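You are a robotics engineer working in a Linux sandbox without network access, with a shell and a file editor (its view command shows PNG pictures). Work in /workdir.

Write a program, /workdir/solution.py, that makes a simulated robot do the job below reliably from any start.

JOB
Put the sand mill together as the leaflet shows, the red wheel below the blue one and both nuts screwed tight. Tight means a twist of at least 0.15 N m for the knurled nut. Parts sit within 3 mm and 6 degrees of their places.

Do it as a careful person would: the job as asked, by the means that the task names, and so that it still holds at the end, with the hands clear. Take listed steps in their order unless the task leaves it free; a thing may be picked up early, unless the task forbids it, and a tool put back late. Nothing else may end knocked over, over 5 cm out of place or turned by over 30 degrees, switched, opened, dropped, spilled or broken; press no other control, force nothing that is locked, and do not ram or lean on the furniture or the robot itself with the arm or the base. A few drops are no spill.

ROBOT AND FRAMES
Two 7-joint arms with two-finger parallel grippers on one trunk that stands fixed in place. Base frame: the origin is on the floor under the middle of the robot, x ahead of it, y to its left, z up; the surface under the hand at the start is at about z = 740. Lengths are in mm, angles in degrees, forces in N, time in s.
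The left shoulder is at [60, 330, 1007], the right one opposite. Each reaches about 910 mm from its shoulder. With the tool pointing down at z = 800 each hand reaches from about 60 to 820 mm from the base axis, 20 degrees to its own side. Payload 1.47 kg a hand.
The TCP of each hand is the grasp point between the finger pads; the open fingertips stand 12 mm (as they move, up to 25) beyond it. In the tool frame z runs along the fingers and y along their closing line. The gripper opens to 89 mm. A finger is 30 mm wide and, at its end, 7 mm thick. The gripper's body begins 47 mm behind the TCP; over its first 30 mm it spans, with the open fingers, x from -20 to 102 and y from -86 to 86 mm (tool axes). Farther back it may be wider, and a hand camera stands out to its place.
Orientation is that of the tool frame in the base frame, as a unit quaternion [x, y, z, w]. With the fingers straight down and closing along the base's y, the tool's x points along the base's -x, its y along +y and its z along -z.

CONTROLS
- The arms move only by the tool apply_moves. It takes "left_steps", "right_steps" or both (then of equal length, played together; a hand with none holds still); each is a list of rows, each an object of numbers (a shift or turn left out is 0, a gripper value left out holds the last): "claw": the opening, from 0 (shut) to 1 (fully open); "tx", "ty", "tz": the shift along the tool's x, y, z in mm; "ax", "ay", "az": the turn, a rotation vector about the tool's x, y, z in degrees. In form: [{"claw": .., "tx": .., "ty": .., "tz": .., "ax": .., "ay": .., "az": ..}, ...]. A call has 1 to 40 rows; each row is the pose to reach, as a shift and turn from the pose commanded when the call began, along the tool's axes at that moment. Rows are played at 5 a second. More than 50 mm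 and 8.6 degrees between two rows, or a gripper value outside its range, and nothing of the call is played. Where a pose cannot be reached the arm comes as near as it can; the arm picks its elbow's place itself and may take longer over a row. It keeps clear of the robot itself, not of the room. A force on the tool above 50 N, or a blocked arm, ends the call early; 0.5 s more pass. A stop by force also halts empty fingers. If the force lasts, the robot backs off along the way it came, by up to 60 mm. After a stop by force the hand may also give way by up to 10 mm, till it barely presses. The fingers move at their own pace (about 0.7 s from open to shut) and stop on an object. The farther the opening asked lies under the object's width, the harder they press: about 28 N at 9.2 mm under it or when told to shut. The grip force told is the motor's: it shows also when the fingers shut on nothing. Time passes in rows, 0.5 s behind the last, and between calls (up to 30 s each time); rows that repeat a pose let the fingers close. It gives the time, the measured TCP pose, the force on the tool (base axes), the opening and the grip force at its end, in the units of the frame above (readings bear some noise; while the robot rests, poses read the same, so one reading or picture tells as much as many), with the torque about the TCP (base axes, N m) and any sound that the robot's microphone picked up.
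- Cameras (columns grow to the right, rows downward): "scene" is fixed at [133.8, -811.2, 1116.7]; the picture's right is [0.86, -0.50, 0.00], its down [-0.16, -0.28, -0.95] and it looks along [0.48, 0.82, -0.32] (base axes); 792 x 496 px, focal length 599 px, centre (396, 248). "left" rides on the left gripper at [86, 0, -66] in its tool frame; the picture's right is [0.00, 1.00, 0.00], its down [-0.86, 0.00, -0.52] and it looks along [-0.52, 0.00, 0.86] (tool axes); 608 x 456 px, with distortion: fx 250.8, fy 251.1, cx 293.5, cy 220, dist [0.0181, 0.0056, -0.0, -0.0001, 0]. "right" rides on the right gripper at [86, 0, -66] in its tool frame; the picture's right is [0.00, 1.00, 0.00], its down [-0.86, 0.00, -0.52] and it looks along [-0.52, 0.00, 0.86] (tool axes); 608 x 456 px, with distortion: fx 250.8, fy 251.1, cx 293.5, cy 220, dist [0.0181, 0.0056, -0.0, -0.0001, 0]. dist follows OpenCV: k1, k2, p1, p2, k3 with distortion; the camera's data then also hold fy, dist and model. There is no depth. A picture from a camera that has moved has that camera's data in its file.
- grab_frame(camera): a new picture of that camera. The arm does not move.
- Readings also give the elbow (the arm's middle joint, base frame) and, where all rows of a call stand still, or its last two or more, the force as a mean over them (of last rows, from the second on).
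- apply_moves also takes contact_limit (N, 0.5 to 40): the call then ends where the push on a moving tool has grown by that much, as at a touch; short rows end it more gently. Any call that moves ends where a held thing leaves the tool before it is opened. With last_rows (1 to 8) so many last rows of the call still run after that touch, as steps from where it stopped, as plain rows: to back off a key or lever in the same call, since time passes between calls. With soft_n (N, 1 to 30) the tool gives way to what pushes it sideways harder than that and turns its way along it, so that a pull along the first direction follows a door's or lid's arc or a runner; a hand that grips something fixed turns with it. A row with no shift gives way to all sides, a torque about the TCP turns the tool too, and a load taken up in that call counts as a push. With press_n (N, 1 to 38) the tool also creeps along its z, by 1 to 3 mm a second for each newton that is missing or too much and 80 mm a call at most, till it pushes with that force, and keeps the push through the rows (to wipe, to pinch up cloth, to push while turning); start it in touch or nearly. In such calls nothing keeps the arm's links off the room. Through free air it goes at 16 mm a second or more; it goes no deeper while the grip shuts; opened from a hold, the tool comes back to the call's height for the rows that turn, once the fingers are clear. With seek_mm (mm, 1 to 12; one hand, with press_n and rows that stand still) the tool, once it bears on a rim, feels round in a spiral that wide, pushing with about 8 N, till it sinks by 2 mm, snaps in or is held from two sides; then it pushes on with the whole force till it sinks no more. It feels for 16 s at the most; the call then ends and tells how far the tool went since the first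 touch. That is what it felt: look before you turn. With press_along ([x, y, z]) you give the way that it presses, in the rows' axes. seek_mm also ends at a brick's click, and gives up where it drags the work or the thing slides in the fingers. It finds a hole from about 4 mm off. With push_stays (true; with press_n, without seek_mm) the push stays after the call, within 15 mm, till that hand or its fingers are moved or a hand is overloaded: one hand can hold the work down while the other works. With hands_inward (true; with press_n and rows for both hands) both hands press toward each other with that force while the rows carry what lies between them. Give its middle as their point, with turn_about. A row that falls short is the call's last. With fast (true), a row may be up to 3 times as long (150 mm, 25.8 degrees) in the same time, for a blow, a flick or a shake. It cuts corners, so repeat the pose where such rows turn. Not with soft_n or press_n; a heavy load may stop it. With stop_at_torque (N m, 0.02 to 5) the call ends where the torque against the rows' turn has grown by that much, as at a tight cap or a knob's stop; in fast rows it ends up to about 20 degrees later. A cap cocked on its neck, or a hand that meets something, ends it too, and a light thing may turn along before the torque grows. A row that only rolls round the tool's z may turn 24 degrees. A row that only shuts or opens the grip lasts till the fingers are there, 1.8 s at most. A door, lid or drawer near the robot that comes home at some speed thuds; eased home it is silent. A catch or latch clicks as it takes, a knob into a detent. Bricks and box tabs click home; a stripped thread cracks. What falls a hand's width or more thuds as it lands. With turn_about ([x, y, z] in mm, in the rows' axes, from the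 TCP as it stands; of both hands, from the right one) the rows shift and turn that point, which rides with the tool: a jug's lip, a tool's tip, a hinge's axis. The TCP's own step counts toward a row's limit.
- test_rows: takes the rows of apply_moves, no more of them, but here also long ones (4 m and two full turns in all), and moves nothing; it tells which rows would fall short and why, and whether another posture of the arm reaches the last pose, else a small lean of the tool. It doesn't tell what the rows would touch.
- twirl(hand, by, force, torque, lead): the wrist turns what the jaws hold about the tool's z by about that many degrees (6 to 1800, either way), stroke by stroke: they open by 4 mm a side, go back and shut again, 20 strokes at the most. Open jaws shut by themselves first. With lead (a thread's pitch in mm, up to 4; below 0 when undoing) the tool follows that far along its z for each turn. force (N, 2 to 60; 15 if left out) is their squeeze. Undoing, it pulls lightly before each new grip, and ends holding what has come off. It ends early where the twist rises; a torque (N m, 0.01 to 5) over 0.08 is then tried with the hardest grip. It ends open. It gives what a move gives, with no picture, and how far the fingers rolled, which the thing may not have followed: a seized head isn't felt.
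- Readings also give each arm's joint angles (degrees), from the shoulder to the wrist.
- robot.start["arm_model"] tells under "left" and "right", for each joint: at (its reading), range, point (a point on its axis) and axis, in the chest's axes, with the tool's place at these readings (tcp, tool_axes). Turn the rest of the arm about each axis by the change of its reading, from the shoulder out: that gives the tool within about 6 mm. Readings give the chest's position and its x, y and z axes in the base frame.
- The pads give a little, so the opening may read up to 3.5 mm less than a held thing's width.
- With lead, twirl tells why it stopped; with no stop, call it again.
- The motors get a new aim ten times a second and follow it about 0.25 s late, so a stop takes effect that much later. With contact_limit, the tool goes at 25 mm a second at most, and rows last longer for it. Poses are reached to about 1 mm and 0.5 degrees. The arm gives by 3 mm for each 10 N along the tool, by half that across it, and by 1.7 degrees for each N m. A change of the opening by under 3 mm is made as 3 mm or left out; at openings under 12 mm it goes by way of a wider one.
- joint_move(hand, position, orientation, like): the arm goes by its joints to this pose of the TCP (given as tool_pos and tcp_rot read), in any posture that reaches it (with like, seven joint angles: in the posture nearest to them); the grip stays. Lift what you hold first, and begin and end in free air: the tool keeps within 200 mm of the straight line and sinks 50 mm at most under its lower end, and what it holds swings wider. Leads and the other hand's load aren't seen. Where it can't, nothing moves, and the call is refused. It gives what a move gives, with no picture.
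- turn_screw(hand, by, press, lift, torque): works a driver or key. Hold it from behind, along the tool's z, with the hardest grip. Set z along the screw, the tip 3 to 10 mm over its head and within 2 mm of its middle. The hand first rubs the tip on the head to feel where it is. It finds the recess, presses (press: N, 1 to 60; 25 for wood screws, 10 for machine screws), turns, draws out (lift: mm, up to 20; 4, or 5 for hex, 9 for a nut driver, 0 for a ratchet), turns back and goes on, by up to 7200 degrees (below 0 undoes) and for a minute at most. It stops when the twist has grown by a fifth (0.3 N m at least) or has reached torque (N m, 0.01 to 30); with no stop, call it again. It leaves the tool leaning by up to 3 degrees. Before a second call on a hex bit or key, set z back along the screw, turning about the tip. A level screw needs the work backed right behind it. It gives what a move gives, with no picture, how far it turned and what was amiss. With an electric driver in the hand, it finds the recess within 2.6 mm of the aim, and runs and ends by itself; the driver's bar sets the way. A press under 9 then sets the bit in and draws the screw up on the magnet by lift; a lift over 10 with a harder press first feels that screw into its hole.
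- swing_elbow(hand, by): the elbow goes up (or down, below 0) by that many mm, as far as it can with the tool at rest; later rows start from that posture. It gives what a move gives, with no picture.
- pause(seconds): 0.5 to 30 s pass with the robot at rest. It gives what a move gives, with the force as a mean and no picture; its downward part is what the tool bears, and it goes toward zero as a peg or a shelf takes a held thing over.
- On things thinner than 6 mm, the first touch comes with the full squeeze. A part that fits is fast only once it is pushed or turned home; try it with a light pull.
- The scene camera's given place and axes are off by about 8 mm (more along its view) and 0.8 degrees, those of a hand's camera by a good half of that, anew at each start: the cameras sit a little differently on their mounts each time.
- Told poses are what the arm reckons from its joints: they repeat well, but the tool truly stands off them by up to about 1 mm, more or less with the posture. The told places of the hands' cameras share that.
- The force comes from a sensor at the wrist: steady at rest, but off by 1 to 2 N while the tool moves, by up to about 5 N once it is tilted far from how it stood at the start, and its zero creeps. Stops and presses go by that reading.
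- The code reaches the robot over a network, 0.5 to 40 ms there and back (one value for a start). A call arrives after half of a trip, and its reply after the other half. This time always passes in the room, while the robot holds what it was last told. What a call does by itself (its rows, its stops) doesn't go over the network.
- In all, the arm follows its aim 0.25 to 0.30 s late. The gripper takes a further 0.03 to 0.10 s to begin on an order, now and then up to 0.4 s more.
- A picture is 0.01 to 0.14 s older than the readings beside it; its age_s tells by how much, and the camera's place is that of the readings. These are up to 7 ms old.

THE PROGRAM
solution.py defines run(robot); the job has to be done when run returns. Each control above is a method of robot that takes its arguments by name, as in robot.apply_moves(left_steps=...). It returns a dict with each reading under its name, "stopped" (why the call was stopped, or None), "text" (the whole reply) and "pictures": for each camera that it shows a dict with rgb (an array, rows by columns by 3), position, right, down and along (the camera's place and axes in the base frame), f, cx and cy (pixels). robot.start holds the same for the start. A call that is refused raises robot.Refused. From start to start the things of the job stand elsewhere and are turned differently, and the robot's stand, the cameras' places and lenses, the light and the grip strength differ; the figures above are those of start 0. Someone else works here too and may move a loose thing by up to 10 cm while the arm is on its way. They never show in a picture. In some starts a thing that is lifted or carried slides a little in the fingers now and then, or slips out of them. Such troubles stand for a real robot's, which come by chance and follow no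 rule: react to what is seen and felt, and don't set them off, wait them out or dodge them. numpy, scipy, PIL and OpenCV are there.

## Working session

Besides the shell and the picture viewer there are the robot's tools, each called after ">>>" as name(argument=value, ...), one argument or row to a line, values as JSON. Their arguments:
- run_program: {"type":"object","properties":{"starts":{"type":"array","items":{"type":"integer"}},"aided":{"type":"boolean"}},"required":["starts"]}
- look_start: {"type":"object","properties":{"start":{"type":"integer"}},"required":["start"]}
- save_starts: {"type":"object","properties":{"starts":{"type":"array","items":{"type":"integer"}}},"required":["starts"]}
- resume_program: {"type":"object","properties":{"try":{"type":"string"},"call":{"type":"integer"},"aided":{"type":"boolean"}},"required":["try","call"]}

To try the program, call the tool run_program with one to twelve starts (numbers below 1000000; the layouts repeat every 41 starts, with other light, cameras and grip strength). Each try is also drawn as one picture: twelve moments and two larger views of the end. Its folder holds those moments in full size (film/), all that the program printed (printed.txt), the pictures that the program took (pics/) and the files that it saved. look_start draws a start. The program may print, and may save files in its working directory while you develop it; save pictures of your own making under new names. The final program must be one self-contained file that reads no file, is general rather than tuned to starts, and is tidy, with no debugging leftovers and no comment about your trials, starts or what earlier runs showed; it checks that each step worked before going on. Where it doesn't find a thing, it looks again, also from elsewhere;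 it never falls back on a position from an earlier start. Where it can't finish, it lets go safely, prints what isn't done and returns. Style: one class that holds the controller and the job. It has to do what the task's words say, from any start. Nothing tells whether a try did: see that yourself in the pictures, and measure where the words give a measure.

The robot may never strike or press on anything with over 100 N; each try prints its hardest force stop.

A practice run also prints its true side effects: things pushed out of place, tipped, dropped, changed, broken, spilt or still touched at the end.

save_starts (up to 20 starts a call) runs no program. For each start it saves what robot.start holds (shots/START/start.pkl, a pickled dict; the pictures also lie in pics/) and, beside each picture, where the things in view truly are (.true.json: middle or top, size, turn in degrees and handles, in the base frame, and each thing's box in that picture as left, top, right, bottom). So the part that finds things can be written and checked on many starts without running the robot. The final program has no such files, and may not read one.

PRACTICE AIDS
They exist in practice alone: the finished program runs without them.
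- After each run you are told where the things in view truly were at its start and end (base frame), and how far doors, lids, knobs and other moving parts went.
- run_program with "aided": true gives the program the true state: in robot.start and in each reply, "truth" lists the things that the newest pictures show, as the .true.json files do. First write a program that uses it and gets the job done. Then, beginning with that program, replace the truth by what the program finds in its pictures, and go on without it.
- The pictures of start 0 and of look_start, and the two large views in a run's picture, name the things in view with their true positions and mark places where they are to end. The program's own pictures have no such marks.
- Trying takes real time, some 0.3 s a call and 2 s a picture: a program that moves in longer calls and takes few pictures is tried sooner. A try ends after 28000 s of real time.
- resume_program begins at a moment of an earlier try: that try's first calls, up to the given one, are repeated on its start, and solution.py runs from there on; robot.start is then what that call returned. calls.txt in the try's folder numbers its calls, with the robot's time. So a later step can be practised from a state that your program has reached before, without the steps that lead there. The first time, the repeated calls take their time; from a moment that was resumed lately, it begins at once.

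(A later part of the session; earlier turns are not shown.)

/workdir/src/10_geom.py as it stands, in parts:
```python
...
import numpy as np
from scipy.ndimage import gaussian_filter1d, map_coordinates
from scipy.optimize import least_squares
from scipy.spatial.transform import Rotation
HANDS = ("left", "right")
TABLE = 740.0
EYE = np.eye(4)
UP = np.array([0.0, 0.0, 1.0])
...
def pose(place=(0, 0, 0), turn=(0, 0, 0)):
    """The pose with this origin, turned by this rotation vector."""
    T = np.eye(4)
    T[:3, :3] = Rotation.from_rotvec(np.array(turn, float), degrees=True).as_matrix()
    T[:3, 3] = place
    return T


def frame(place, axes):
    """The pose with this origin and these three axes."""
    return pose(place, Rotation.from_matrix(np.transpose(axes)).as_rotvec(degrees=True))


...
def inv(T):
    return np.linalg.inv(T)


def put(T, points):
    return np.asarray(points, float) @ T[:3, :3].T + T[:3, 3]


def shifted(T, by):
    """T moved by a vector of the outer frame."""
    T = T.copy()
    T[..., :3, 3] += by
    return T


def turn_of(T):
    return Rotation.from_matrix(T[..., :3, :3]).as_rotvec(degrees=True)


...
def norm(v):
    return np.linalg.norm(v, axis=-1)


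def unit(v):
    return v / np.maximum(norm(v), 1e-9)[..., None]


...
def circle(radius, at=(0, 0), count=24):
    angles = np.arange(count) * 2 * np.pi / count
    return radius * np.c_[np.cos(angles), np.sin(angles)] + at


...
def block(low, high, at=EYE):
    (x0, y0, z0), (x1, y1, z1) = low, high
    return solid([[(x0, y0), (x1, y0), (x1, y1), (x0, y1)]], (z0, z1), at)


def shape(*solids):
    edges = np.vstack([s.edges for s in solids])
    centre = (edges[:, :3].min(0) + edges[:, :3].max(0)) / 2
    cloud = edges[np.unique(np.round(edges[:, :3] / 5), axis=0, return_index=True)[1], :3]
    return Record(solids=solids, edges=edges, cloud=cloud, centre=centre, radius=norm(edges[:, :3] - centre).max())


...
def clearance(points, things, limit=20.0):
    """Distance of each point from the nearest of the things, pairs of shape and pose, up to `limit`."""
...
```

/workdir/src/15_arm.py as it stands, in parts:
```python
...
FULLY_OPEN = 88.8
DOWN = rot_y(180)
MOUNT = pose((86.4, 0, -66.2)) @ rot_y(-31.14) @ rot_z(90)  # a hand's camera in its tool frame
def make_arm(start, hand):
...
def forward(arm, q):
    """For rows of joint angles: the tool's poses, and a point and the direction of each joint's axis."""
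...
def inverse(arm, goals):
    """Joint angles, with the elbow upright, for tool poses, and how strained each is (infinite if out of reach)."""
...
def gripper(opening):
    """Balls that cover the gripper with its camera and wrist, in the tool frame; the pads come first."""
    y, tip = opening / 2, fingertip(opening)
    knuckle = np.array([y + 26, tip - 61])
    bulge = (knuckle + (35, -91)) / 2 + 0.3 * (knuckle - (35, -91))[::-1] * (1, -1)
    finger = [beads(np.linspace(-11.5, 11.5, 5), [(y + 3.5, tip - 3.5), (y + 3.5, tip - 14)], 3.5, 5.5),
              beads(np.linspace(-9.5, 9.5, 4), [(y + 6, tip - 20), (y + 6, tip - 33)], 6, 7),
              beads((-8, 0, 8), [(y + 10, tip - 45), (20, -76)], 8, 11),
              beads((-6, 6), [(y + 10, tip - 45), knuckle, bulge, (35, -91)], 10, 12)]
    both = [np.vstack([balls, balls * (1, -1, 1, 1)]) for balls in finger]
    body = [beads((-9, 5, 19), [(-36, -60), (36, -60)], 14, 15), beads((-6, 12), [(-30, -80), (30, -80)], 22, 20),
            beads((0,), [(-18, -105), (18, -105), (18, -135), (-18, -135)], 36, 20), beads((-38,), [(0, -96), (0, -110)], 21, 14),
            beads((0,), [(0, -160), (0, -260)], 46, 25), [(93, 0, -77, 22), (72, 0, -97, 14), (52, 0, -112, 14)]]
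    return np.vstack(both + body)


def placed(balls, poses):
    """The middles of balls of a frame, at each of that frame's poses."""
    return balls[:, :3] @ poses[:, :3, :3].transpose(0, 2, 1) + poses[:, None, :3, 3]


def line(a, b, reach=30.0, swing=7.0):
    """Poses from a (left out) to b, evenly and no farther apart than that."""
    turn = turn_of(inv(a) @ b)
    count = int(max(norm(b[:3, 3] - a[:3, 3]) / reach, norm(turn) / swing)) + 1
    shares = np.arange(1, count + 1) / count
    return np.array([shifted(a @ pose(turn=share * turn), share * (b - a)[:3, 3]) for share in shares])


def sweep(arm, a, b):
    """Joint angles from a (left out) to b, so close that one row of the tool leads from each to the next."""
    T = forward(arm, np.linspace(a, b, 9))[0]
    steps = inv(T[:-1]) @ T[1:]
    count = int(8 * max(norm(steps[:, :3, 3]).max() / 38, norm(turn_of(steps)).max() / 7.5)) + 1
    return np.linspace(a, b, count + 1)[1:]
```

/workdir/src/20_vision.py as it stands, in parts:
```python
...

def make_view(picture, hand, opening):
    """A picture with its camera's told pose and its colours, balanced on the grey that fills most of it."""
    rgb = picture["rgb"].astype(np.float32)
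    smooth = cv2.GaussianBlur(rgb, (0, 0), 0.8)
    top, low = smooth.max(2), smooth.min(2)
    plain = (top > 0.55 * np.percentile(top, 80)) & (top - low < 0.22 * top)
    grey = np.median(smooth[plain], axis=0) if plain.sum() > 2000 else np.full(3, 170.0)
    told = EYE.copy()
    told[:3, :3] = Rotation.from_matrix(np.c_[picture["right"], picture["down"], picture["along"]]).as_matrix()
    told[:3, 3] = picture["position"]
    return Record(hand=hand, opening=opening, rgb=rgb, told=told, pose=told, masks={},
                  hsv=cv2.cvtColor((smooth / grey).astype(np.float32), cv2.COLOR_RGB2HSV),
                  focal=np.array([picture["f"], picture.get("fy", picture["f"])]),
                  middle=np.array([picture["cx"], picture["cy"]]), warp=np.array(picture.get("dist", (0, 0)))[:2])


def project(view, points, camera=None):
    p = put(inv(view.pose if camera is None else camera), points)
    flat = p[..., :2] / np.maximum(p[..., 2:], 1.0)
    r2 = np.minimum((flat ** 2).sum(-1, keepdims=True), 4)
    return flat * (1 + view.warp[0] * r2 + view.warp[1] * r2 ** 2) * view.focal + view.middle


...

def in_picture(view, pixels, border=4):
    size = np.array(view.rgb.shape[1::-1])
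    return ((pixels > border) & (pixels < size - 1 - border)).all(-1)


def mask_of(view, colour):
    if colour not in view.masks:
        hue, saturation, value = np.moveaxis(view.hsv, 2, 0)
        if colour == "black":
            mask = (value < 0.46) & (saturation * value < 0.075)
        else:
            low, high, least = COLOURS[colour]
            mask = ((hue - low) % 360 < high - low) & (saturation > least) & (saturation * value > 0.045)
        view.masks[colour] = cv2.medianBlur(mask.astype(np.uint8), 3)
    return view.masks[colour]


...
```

```bash
cd /workdir && cat > dev/t.py <<'E'
from lib import *
S=pickle.load(open('/workdir/runs/010_start4/shots.pkl','rb'))
arm=make_arm(pickle.load(open('/workdir/shots/4/start.pkl','rb')),'right')
for s in S[7:18]:
    st=s['st']; print(st['right_tool_pos'],s['pic']['position'],st['right_joint angles'],forward(arm,np.array([st['right_joint angles']]))[0][0][:3,3], (make_view(s['pic'],'',89).told@inv(MOUNT))[:3,3])
print(S[9]['st']['text']); print(S[9]['rd'])
E
python dev/t.py
```

```text
[530.8, 243.6, 863.3] [531.3 139.8 830.4] [40.2, 43.9, 5.5, 85.4, 78.4, 33.9, 70.1] [531.22 243.16 863.55] [531.19 243.54 863.35]
[415.5, -221.0, 803.1] [ 322.6 -275.3  789.5] [114.4, -41.7, -104.9, 174.0, 17.3, -48.9, 123.7] [ 415.63 -220.81  803.72] [ 415.87 -220.9   803.22]
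[699.5, -499.9, 900.3] [ 657.  -425.   966.9] [-16.4, 42.7, 2.5, 66.4, -1.8, 71.0, -133.9] [ 699.93 -499.71  901.27] [ 699.93 -499.74  900.43]
[700.9, -500.7, 900.5] [ 658.1 -425.4  966.8] [-16.4, 43.1, 2.4, 65.8, -1.8, 71.2, -134.0] [ 700.99 -501.11  900.8 ] [ 701.04 -500.16  900.35]
[699.9, -499.8, 899.6] [ 657.4 -424.9  966.1] [-16.4, 42.8, 2.5, 66.4, -1.8, 70.9, -133.9] [ 700.17 -499.76  900.25] [ 700.34 -499.65  899.65]
[699.9, -499.7, 899.6] [ 657.4 -424.9  966.1] [-16.4, 42.8, 2.5, 66.4, -1.8, 70.9, -133.9] [ 700.17 -499.76  900.25] [ 700.34 -499.65  899.65]
[699.8, -499.7, 900.5] [ 657.5 -424.7  967. ] [-16.4, 42.8, 2.5, 66.3, -1.8, 71.1, -133.9] [ 699.81 -499.7   900.72] [ 700.46 -499.46  900.57]
[700.3, -500.7, 899.7] [ 657.6 -425.5  965.9] [-16.4, 43.0, 2.5, 66.1, -1.8, 71.0, -134.0] [ 700.83 -499.99  900.02] [ 700.55 -500.25  899.45]
[400.2, -150.5, 1000.3] [ 327.4 -150.5 1080.8] [25.3, -10.0, -0.2, 120.8, 4.5, 78.4, -156.0] [ 400.59 -150.82 1000.46] [ 400.6  -150.36 1000.24]
[600.3, -99.0, 950.6] [ 600.8 -185.4 1016.8] [24.6, 23.5, -1.8, 88.7, 0.8, 67.8, 112.6] [600.17 -98.92 950.47] [600.63 -98.94 950.68]
[500.4, -199.5, 949.4] [ 449.1 -289.1  982.5] [10.5, -9.0, 0.6, 134.3, 22.0, 43.6, 116.6] [ 500.53 -199.68  949.28] [ 500.86 -199.15  949.67]
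time_s: 74.3
left_tool_pos: [429.9, 520.3, 1099.9]
left_tcp_rot: [0.0, 1.0, 0.0, 0.001]
left_ft_force: [0.2, -0.2, -0.2]
left_mean force: [0.17, -0.18, -0.23]
left_ft_torque: [0.03, 0.03, 0.0]
left_grip_width: 88.8
left_finger_force: 0.1
left_joint angles: [70.7, -51.8, -59.1, 103.9, -44.0, 104.0, -168.5]
left_elbow: [31.9, 545.9, 1209.0]
right_tool_pos: [699.5, -499.9, 900.3]
right_tcp_rot: [0.501, 0.866, 0.0, -0.001]
right_ft_force: [-0.2, -0.3, 0.6]
right_mean force: [-0.22, -0.2, 0.43]
right_ft_torque: [0.05, -0.03, 0.0]
right_grip_width: 88.8
right_finger_force: 0.2
right_joint angles: [-16.4, 42.7, 2.5, 66.4, -1.8, 71.0, -133.9]
right_elbow: [288.0, -394.8, 1187.0]
chest position: [0.1, -0.0, 1007.0]
chest axes: [[1.0, 0.0, 0.0], [0.0, 1.0, 0.0], [0.0, 0.0, 1.0]]
{'stopped': None, 'text': 'taken', 'taken': ''}
```

```bash
cd /workdir && python - <<'E'
s=open('/workdir/src/15_arm.py').read()
s=s.replace('''    bulge = (knuckle + (35, -91)) / 2 + 0.3 * (knuckle - (35, -91))[::-1] * (1, -1)
''','''    link = knuckle - (35, -91)
    bulge = knuckle - 0.17 * link + 0.28 * link[::-1] * (1, -1)
''')
open('/workdir/src/15_arm.py','w').write(s)
s=open('/workdir/src/20_vision.py').read()
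a=s.index('def make_view'); b=s.index('def project')
s=s[:a]+'''def make_view(picture, hand, opening, fix=EYE):
    """A hand's picture with its camera's pose and its colours, balanced on the grey that fills most of it."""
    rgb = picture["rgb"].astype(np.float32)
    smooth = cv2.GaussianBlur(rgb, (0, 0), 0.8)
    top, low = smooth.max(2), smooth.min(2)
    plain = (top > 0.55 * np.percentile(top, 80)) & (top - low < 0.22 * top)
    grey = np.median(smooth[plain], axis=0) if plain.sum() > 2000 else np.full(3, 170.0)
    told = frame(picture["position"], [picture["right"], picture["down"], picture["along"]])
    view = Record(hand=hand, opening=opening, rgb=rgb, told=told, tool=told @ inv(MOUNT), masks={},
                  hsv=cv2.cvtColor((smooth / grey).astype(np.float32), cv2.COLOR_RGB2HSV),
                  focal=np.array([picture["f"], picture.get("fy", picture["f"])]),
                  middle=np.array([picture["cx"], picture["cy"]]), warp=np.array(picture.get("dist", (0, 0)))[:2])
    set_camera(view, fix)
    return view


def set_camera(view, fix):
    """Corrects the told pose of a view's camera, and marks the pixels that the gripper leaves free."""
    view.pose = view.told @ fix
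    view.free = np.ones(view.rgb.shape[:2], np.uint8)
    view.free[:4] = view.free[-4:] = view.free[:, :4] = view.free[:, -4:] = 0
    balls = gripper(view.opening)
    balls = balls[balls[:, 2] > -85]
    centres = put(view.tool, balls[:, :3])
    ahead = put(inv(view.pose), centres)[:, 2] > 2 * balls[:, 3]
    for centre, radius in zip(centres[ahead], balls[ahead, 3]):
        across = np.linalg.svd([centre - view.pose[:3, 3]])[2][1:]
        rim = project(view, centre + circle(radius + 1.0, count=10) @ across)
        cv2.fillConvexPoly(view.free, np.round(rim).astype(np.int32), 0)


'''+s[b:]
a=s.index('def in_picture'); b=s.index('def mask_of')
s=s[:a]+'''def pick(image, pixels):
    """The values of an image at pixels; those outside it get its rim's."""
    cells = np.clip(pixels + 0.5, 0, np.array(image.shape[1::-1]) - 1).astype(int)
    return image[cells[..., 1], cells[..., 0]]


def in_picture(view, pixels):
    return pick(view.free, pixels) > 0


'''+s[b:]
s=s.replace('''    flat = p[..., :2] / np.maximum(p[..., 2:], 1.0)
''','''    flat = p[..., :2] / np.maximum(p[..., 2:], 0.01)
''')
open('/workdir/src/20_vision.py','w').write(s)
E
cat > build.sh <<'E'
#!/bin/bash
# build.sh [final] : concatenates src into solution.py; "final" strips the lines marked "# dev"
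cd /workdir
if [ "$1" = final ]; then cat src/*.py | grep -v '# dev$' > solution.py
else cat src/*.py dev/devrun.py $1 > solution.py; fi
python -c "import ast;ast.parse(open('/workdir/solution.py').read())" && wc -l solution.py
E
chmod +x build.sh
cat > src/50_job.py <<'E'
# ---------------------------------------------------------------- the controller and the job

PARKED = (300, 500, 1090, -50)  # x, y, z and yaw of the left hand; the right hand's are mirrored
SURVEY = ((400, 400, 1070, -25), (520, 400, 1070, -70), (600, 150, 1070, -60), (590, 130, 1070, 25), (420, 130, 1070, 0))


class SandMill:
    def __init__(self, robot):
        self.robot = robot
        self.state = dict(robot.start)
        self.arms = {hand: make_arm(robot.start, hand) for hand in HANDS}
        self.aim = {hand: self.tool(hand) for hand in HANDS}
        self.fix = {hand: EYE for hand in HANDS}
        self.views = []
        self.things = {}
        self.fixtures = [(shape(block((200, -900, 740), (1200, 900, 1010))), EYE)]
        self.held = None

    # ------------------------------------------------------------ moving

    def call(self, control, **arguments):
        self.state.update(getattr(self.robot, control)(**arguments))
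        log_call(self, control, arguments)  # dev
        return self.state["stopped"]

    def tool(self, hand):
        return pose(self.state[hand + "_tool_pos"], Rotation.from_quat(self.state[hand + "_tcp_rot"]).as_rotvec(degrees=True))

    def joints(self, hand):
        return np.array(self.state[hand + "_joint angles"])

    def opening(self, hand):
        return float(np.clip(round(self.state[hand + "_grip_width"]), 0, FULLY_OPEN))

    def spot(self, hand, x, y, z, yaw):
        side = self.arms[hand].side
        return pose((x, side * y, z), (0, 0, side * yaw)) @ DOWN

    def play(self, hand, poses, opening=None, **options):
        """Leads a hand through the poses, one a row. Returns why it was stopped, if it was."""
        for first in range(0, len(poses), 40):
            steps = inv(self.aim[hand]) @ poses[first:first + 40]
            rows = [dict(zip(("tx", "ty", "tz", "ax", "ay", "az"), map(float, values)))
                    for values in np.c_[steps[:, :3, 3], turn_of(steps)]]
            if opening is not None:
                rows[0]["claw"] = float(np.clip(opening / FULLY_OPEN, 0, 1))
            stopped = self.call("apply_moves", **{hand + "_steps": rows}, **options)
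            self.aim[hand] = self.aim[hand] @ steps[-1]
            log_miss(self, hand)  # dev
            if stopped or norm((self.tool(hand) - self.aim[hand])[:3, 3]) > 4:
                self.aim[hand] = self.tool(hand)
            if stopped:
                return stopped
        return None

    def move(self, hand, goal, reach=30.0, **options):
        return self.play(hand, line(self.aim[hand], goal, reach), **options)

    def settle_elbow(self, hand, goal):
        """Goes by the joints to a pose nearby, into the posture that the plans are made for."""
        q = inverse(self.arms[hand], goal[None])[0][0]
        self.call("joint_move", hand=hand, position=goal[:3, 3].tolist(),
                  orientation=Rotation.from_matrix(goal[:3, :3]).as_quat().tolist(), like=q.tolist())
        self.aim[hand] = goal

    def obstacles(self, *left_out):
        return self.fixtures + [(thing.kind.form, thing.T) for name, thing in self.things.items() if name not in left_out]

    def room(self, poses, balls, obstacles, floor=TABLE):
        """For each pose of a frame, how far its balls stay from the obstacles and over the floor."""
        middles = placed(balls, poses)
        gaps = clearance(middles.reshape(-1, 3), obstacles, 70.0).reshape(middles.shape[:2])
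        return (np.minimum(gaps, middles[..., 2] - floor) - balls[:, 3]).min(1)

    def route(self, hand, goal, opening):
        """Poses that lead clear of everything to the goal: the shortest way by the joints over poses in free air."""
        arm, start = self.arms[hand], self.aim[hand]
        balls, obstacles = gripper(opening), self.obstacles()
        nodes = [start, goal]
        for end in (start, goal):
            inward = unit((arm.points[0] - end[:3, 3]) * (1, 1, 0))
            nodes += [shifted(end, up * UP + back * inward) for up in (40, 90, 150, 220, 300) for back in (0, 70, 170)]
        nodes += [self.spot(hand, x, y, z, yaw) for x, y, z in ((350, 430, 1150), (400, 100, 1150)) for yaw in (-90, 90, 180)]
        nodes = np.array(nodes)
        q, strain = inverse(arm, nodes)
        q[0] = self.joints(hand)
        usable = np.isfinite(strain) | (np.arange(len(q)) < 2)
        nodes, q = nodes[usable], q[usable]
        spare = self.room(nodes[:2], balls, obstacles, TABLE + 50) - 2
        lengths = np.abs(q[:, None] - q) @ (1, 1, 1, 1, 0.6, 0.6, 0.3) + 6
        legs = {}
        while True:
            total, before = dijkstra(lengths, indices=1, return_predecessors=True)
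            if np.isinf(total[0]):
                return None
            at, path = 0, []
            while at != 1:
                leg = at, before[at]
                if leg not in legs:
                    poses = forward(arm, sweep(arm, *q[list(leg)]))[0]
                    poses[-1] = nodes[leg[1]]
                    away = norm(poses[:, None, :3, 3] - nodes[:2, :3, 3])
                    if (self.room(poses, balls, obstacles, TABLE + 50) < np.minimum((spare + 0.2 * away).min(1), 20)).any():
                        lengths[leg] = lengths[leg[::-1]] = np.inf
                        break
                    legs[leg] = list(poses) + [poses[-1]] * int(leg[1] != 1)
                at, path = leg[1], path + legs[leg]
            else:
                return np.array(path)

    def travel(self, hand, goal, opening=None):
        path = self.route(hand, goal, self.opening(hand) if opening is None else max(opening, self.opening(hand)))
        return self.play(hand, path, opening)

    def look(self, hand):
        picture = self.robot.grab_frame(camera=hand)["pictures"][hand]
        view = make_view(picture, hand, self.opening(hand), self.fix[hand])
        log_view(self, picture, view)  # dev
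        self.views.append(view)
        return view

    def wake(self):
        for hand in HANDS:
            self.move(hand, shifted(self.aim[hand], UP * max(1100 - self.aim[hand][2, 3], 0)), opening=FULLY_OPEN)
            self.settle_elbow(hand, self.spot(hand, *PARKED))

    def survey(self):
        for hand in HANDS:
            for stop in SURVEY:
                self.travel(hand, self.spot(hand, *stop))
                self.look(hand)
            self.travel(hand, self.spot(hand, *PARKED))

    def build(self):
        self.wake()
        self.survey()


def run(robot):
    SandMill(robot).build()
E
sed -i 's/^from scipy.optimize import least_squares/from scipy.sparse.csgraph import dijkstra/; s/gaussian_filter1d, map_coordinates/gaussian_filter1d/' src/10_geom.py
cat > dev/devrun.py <<'E'

# ================= dev helpers
import pickle as _pickle, time as _time, traceback as _tb
np.set_printoptions(precision=2, suppress=True, linewidth=220)
_LOG = []
_PICS = []
def log(*a):
    _LOG.append(" ".join(str(round(x, 2)) if isinstance(x, float) else str(x) for x in a))
def p6(T):
    return np.r_[T[:3, 3], turn_of(T)]
def log_call(s, control, a):
    s.ncall = getattr(s, "ncall", 0) + 1
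    h = a.get("hand") or ("left" if "left_steps" in a else "right")
    st = s.state
    opts = {k: v for k, v in a.items() if k not in ("left_steps", "right_steps", "hand", "position", "orientation", "like")}
    log(f"  #{s.ncall} {st['time_s']}s cpu{_time.process_time():.0f} {control} {h[0]} n{len(a.get(h + '_steps', ()))} {opts or ''} pos{st[h + '_tool_pos']} q{np.round(st[h + '_joint angles']).astype(int).tolist()}",
        f"F{st[h + '_ft_force']} M{st[h + '_ft_torque']} w{st[h + '_grip_width']}/{st[h + '_finger_force']}", st["stopped"] or "")
    extra = [l for l in st["text"].split("\n") if not l.startswith(("left_", "right_", "time_s", "chest"))]
    if extra: log("     TEXT", extra)
def log_miss(s, h):
    D = s.tool(h) @ inv(s.aim[h])
    _LOG[-1] += f" miss{(s.tool(h) - s.aim[h])[:3, 3]}{turn_of(D)}"
def log_view(s, picture, view):
    s.ncall = getattr(s, "ncall", 0) + 1
    view.n = len(_PICS); view.call = s.ncall
    meta = {k: v for k, v in picture.items() if k != "rgb"}
    _PICS.append(dict(meta=meta, hand=view.hand, opening=view.opening, fix=s.fix[view.hand], call=s.ncall, aim=s.aim[view.hand].copy(), tool=s.tool(view.hand),
                      things={n: t.T.copy() for n, t in s.things.items()}))
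    log(f"  #{s.ncall} look {view.hand} v{view.n} view-aim", (view.tool - s.aim[view.hand])[:3, 3], turn_of(view.tool @ inv(s.aim[view.hand])))
def dev_main(mill):
    mill.build()
def run(robot):
    mill = SandMill(robot)
    try:
        dev_main(mill)
    except BaseException:
        log(_tb.format_exc()); print(_tb.format_exc()[-600:])
    finally:
        open("log.txt", "w").write("\n".join(_LOG) + "\n")
        _pickle.dump(dict(pics=_PICS, start={k: v for k, v in robot.start.items() if k != "pictures"}, fix=mill.fix,
                          things={n: t.T for n, t in mill.things.items()}), open("dev.pkl", "wb"))
        print("t", mill.state["time_s"], "cpu", round(_time.process_time()), "pics", len(_PICS))
E
./build.sh
```

```text
685 solution.py
```

>>> run_program(
  starts=[0,1],
)

```text
start 0: the program ran to its end; ended at 31 s after 14 calls; force stops 0; side effects: none; picture: runs/011_start0/film.png
truly, at the start (base frame, mm): mill base middle [633.0, 14.0, 751.0], turned 100.0 degrees; catch tub middle [426.0, -205.0, 755.0], turned 44.0 degrees; mill side middle [642.0, 265.0, 847.0], turned -90.0 degrees; mill side middle [642.0, 195.0, 847.0], turned -90.0 degrees; paddle wheel middle [419.0, 118.0, 768.0], turned 110.0 degrees; paddle wheel middle [410.0, -47.0, 768.0], turned -1.0 degrees; mill bridge middle [568.0, -206.0, 763.0], turned -86.0 degrees; mill funnel middle [609.0, -341.0, 777.0], turned -64.0 degrees; mill sieve middle [468.0, -296.0, 750.0], turned -69.0 degrees; knurled nut middle [760.0, -19.0, 746.0], turned 10.0 degrees; knurled nut middle [449.0, -418.0, 746.0], turned 125.0 degrees
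truly, at the end (base frame, mm): mill base middle [633.0, 14.0, 751.0], turned 100.0 degrees; catch tub middle [426.0, -205.0, 755.0], turned 44.0 degrees; mill side middle [642.0, 265.0, 847.0], turned -90.0 degrees; mill side middle [642.0, 195.0, 847.0], turned -90.0 degrees; paddle wheel middle [419.0, 118.0, 768.0], turned 110.0 degrees; paddle wheel middle [410.0, -47.0, 768.0], turned -1.0 degrees; mill bridge middle [568.0, -206.0, 763.0], turned -86.0 degrees; mill funnel middle [609.0, -341.0, 777.0], turned -64.0 degrees; mill sieve middle [468.0, -296.0, 750.0], turned -69.0 degrees; knurled nut middle [760.0, -19.0, 746.0], turned 10.0 degrees; knurled nut middle [449.0, -418.0, 746.0], turned 125.0 degrees
~~~~^^^^^^
  File "solution.py", line 674, in dev_main
    mill.build()
    ~~~~~~~~~~^^
  File "solution.py", line 639, in build
    self.survey()
    ~~~~~~~~~~~^^
  File "solution.py", line 635, in survey
    self.travel(hand, self.spot(hand, *PARKED))
    ~~~~~~~~~~~^^^^^^^^^^^^^^^^^^^^^^^^^^^^^^^^
  File "solution.py", line 616, in travel
    return self.play(hand, path, opening)
           ~~~~~~~~~^^^^^^^^^^^^^^^^^^^^^
  File "solution.py", line 544, in play
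    for first in range(0, len(poses), 40):
                          ~~~^^^^^^^
TypeError: object of type 'NoneType' has no len()

t 31.1 cpu 1 pics 5

start 1: the program ran to its end; ended at 30 s after 14 calls; force stops 0; side effects: none; picture: runs/011_start1/film.png
truly, at the start (base frame, mm): mill base middle [583.0, 4.0, 751.0], turned -178.0 degrees; catch tub middle [567.0, -400.0, 755.0], turned -67.0 degrees; mill side middle [692.0, 315.0, 847.0], turned -90.0 degrees; mill side middle [692.0, 245.0, 847.0], turned -90.0 degrees; paddle wheel middle [430.0, 313.0, 768.0], turned 94.0 degrees; paddle wheel middle [594.0, 393.0, 768.0], turned 75.0 degrees; mill bridge middle [613.0, -150.0, 763.0], turned -89.0 degrees; mill funnel middle [671.0, -326.0, 759.0], turned -10.0 degrees; mill sieve middle [481.0, -191.0, 750.0], turned 38.0 degrees; knurled nut middle [692.0, 122.0, 746.0], turned -178.0 degrees; knurled nut middle [757.0, 8.0, 746.0], turned 97.0 degrees
truly, at the end (base frame, mm): mill base middle [583.0, 4.0, 751.0], turned -178.0 degrees; catch tub middle [567.0, -400.0, 755.0], turned -67.0 degrees; mill side middle [692.0, 315.0, 847.0], turned -90.0 degrees; mill side middle [692.0, 245.0, 847.0], turned -90.0 degrees; paddle wheel middle [430.0, 313.0, 768.0], turned 94.0 degrees; paddle wheel middle [594.0, 393.0, 768.0], turned 75.0 degrees; mill bridge middle [613.0, -150.0, 763.0], turned -89.0 degrees; mill funnel middle [671.0, -326.0, 759.0], turned -10.0 degrees; mill sieve middle [481.0, -191.0, 750.0], turned 38.0 degrees; knurled nut middle [692.0, 122.0, 746.0], turned -178.0 degrees; knurled nut middle [757.0, 8.0, 746.0], turned 97.0 degrees
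~~~~^^^^^^
  File "solution.py", line 674, in dev_main
    mill.build()
    ~~~~~~~~~~^^
  File "solution.py", line 639, in build
    self.survey()
    ~~~~~~~~~~~^^
  File "solution.py", line 635, in survey
    self.travel(hand, self.spot(hand, *PARKED))
    ~~~~~~~~~~~^^^^^^^^^^^^^^^^^^^^^^^^^^^^^^^^
  File "solution.py", line 616, in travel
    return self.play(hand, path, opening)
           ~~~~~~~~~^^^^^^^^^^^^^^^^^^^^^
  File "solution.py", line 544, in play
    for first in range(0, len(poses), 40):
                          ~~~^^^^^^^
TypeError: object of type 'NoneType' has no len()

t 30.1 cpu 1 pics 5
```

```bash
cd /workdir; cat runs/011_start0/log.txt | cut -c1-260 | head -24
```

```text
  #1 1.0s cpu0 apply_moves l n2  pos[436.8, 152.3, 1100.1] q[40, -12, -13, 108, -3, 84, -152] F[0.1, -0.4, -0.2] M[0.06, 0.01, -0.01] w88.8/0.1 
     TEXT ["left joints allow a turn about the tool's z of: [20.0, -330.0]"] miss[-0.1  0.   0.1][ 0.   -0.   -0.11]
  #2 6.5s cpu0 joint_move l n0  pos[299.5, 500.0, 1089.6] q[-36, -36, 0, 128, 0, 87, 94] F[0.2, -0.4, 0.1] M[0.06, 0.02, -0.01] w88.8/0.0 
  #3 7.8s cpu0 apply_moves r n3  pos[563.1, -322.3, 1100.3] q[113, -34, -85, 87, -34, 95, -155] F[-0.1, -0.2, 0.2] M[0.04, -0.02, 0.01] w88.8/0.0 
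     TEXT ["right joints allow a turn about the tool's z of: [350.0, -30.0]"] miss[0.2 0.3 0.3][-0.   -0.11 -0.  ]
  #4 13.4s cpu0 joint_move r n0  pos[300.2, -500.0, 1090.0] q[-35, -35, 0, 128, 0, 87, 95] F[0.1, 0.0, 0.0] M[0.0, 0.02, 0.01] w88.8/0.0 
  #5 15.0s cpu0 apply_moves l n5  pos[400.1, 399.3, 1069.4] q[-37, -28, 20, 124, 9, 82, 135] F[0.0, -0.3, -0.1] M[0.04, 0.0, -0.01] w88.8/0.0 
     TEXT ["left joints allow a turn about the tool's z of: [360.0, -110.0]"] miss[ 0.1 -0.7 -0.6][ 0.   -0.    0.04]
  #6 look left v0 view-aim [ 0.71 -0.13  0.15] [0.01 0.03 0.05]
  #7 17.0s cpu0 apply_moves l n7  pos[520.3, 399.5, 1070.9] q[-30, -3, 21, 103, 1, 80, 100] F[-0.1, -1.2, 0.9] M[0.18, -0.03, -0.01] w88.8/0.1 
     TEXT ["left joints allow a turn about the tool's z of: [270.0, -70.0]"] miss[ 0.3 -0.5  0.9][-0.06  0.32 -0.21]
  #8 look left v1 view-aim [0.89 0.02 1.29] [-0.09  0.27 -0.17]
  #9 19.2s cpu0 apply_moves l n8  pos[600.3, 150.3, 1069.8] q[-4, 21, 30, 75, -11, 86, 145] F[0.1, -0.4, 0.3] M[0.07, 0.0, 0.01] w88.8/0.0 
     TEXT ["left joints allow a turn about the tool's z of: [340.0, -30.0]"] miss[ 0.3  0.3 -0.2][ 0.26 -0.02 -0.  ]
  #10 look left v2 view-aim [0.82 0.66 0.19] [ 0.26 -0.04 -0.02]
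  #11 27.3s cpu1 apply_moves l n37  pos[589.9, 129.8, 1070.0] q[-28, 39, 77, 74, -38, 95, -113] F[-0.6, -0.2, 0.5] M[0.04, -0.09, -0.01] w88.8/0.1 
     TEXT ["left joints allow a turn about the tool's z of: [70.0, -300.0]"] miss[-0.1 -0.2  0. ][ 0.11  0.02 -0.18]
  #12 look left v3 view-aim [0.16 0.27 0.5 ] [ 0.14 -0.01 -0.22]
  #13 31.1s cpu1 apply_moves l n16  pos[419.7, 129.9, 1069.5] q[-67, 39, 119, 112, -34, 90, -121] F[-0.2, 0.0, 0.2] M[0.01, -0.03, 0.0] w88.8/0.1 
     TEXT ["left joints allow a turn about the tool's z of: [80.0, -320.0]"] miss[-0.3 -0.1 -0.5][ 0.23  0.   -0.11]
  #14 look left v4 view-aim [0.35 0.33 0.37] [ 0.22 -0.04 -0.08]
Traceback (most recent call last):
  File "solution.py", line 678, in run
    dev_main(mill)
```

```bash
cd /workdir && python - <<'E'
s=open('/workdir/src/50_job.py').read()
a=s.index('    def settle_elbow'); b=s.index('    def obstacles')
s=s[:a]+'''    def swing(self, hand, goal):
        """Goes straight by the joints to a pose, into the posture that the plans are made for."""
        q = inverse(self.arms[hand], goal[None])[0][0]
        stopped = self.call("joint_move", hand=hand, position=goal[:3, 3].tolist(),
                            orientation=Rotation.from_matrix(goal[:3, :3]).as_quat().tolist(), like=q.tolist())
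        self.aim[hand] = self.tool(hand) if stopped else goal
        log_miss(self, hand)  # dev
        return stopped

'''+s[b:]
s=s.replace('settle_elbow','swing')
a=s.index('        legs = {}'); b=s.index('    def look')
s=s[:a]+'''        clear = set()
        while True:
            total, before = dijkstra(lengths, indices=1, return_predecessors=True)
            if np.isinf(total[0]):
                return None
            path = [0]
            while path[-1] != 1:
                path.append(before[path[-1]])
            for a, b in (leg for leg in zip(path, path[1:]) if leg not in clear):
                poses = sweep(arm, q[a], q[b])
                places = poses[:, :3, 3]
                need = np.minimum((spare + 0.2 * norm(places[:, None] - nodes[:2, :3, 3])).min(1), 20)
                if (norm(places - np.linspace(places[0], places[-1], len(places))).max() > 150
                        or places[:, 2].min() < places[[0, -1], 2].min() - 35
                        or (self.room(poses, balls, obstacles, TABLE + 50) < need).any()):
                    lengths[a, b] = lengths[b, a] = np.inf
                    break
                clear.add((a, b))
            else:
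                return nodes[path[1:]]

    def travel(self, hand, goal):
        for stop in self.route(hand, goal, self.opening(hand)):
            self.swing(hand, stop)

'''+s[b:]
s=s.replace("SURVEY = ((400, 400, 1070, -25), (520, 400, 1070, -70), (600, 150, 1070, -60), (590, 130, 1070, 25), (420, 130, 1070, 0))",
"SURVEY = ((400, 400, 1070, -20), (540, 400, 1070, -70), (620, 220, 1070, -40), (590, 110, 1070, 20), (420, 130, 1070, 0))")
open('/workdir/src/50_job.py','w').write(s)
s=open('/workdir/src/15_arm.py').read()
a=s.index('def sweep')
s=s[:a]+'''def sweep(arm, a, b):
    """Poses that the tool passes, some 15 mm apart, as the joints go evenly from a to b."""
    corners = placed(np.array([(0, 0, 180), (100, 0, -70)]), forward(arm, np.linspace(a, b, 9))[0])
    return forward(arm, np.linspace(a, b, int(8 * norm(np.diff(corners, axis=0)).max() / 15) + 2))[0]


'''
open('/workdir/src/15_arm.py','w').write(s)
E
sed -i 's/("left_", "right_", "time_s", "chest")/("left_", "right_", "time_s", "chest", "left joints allow", "right joints allow")/' dev/devrun.py; ./build.sh
```

```text
686 solution.py
```

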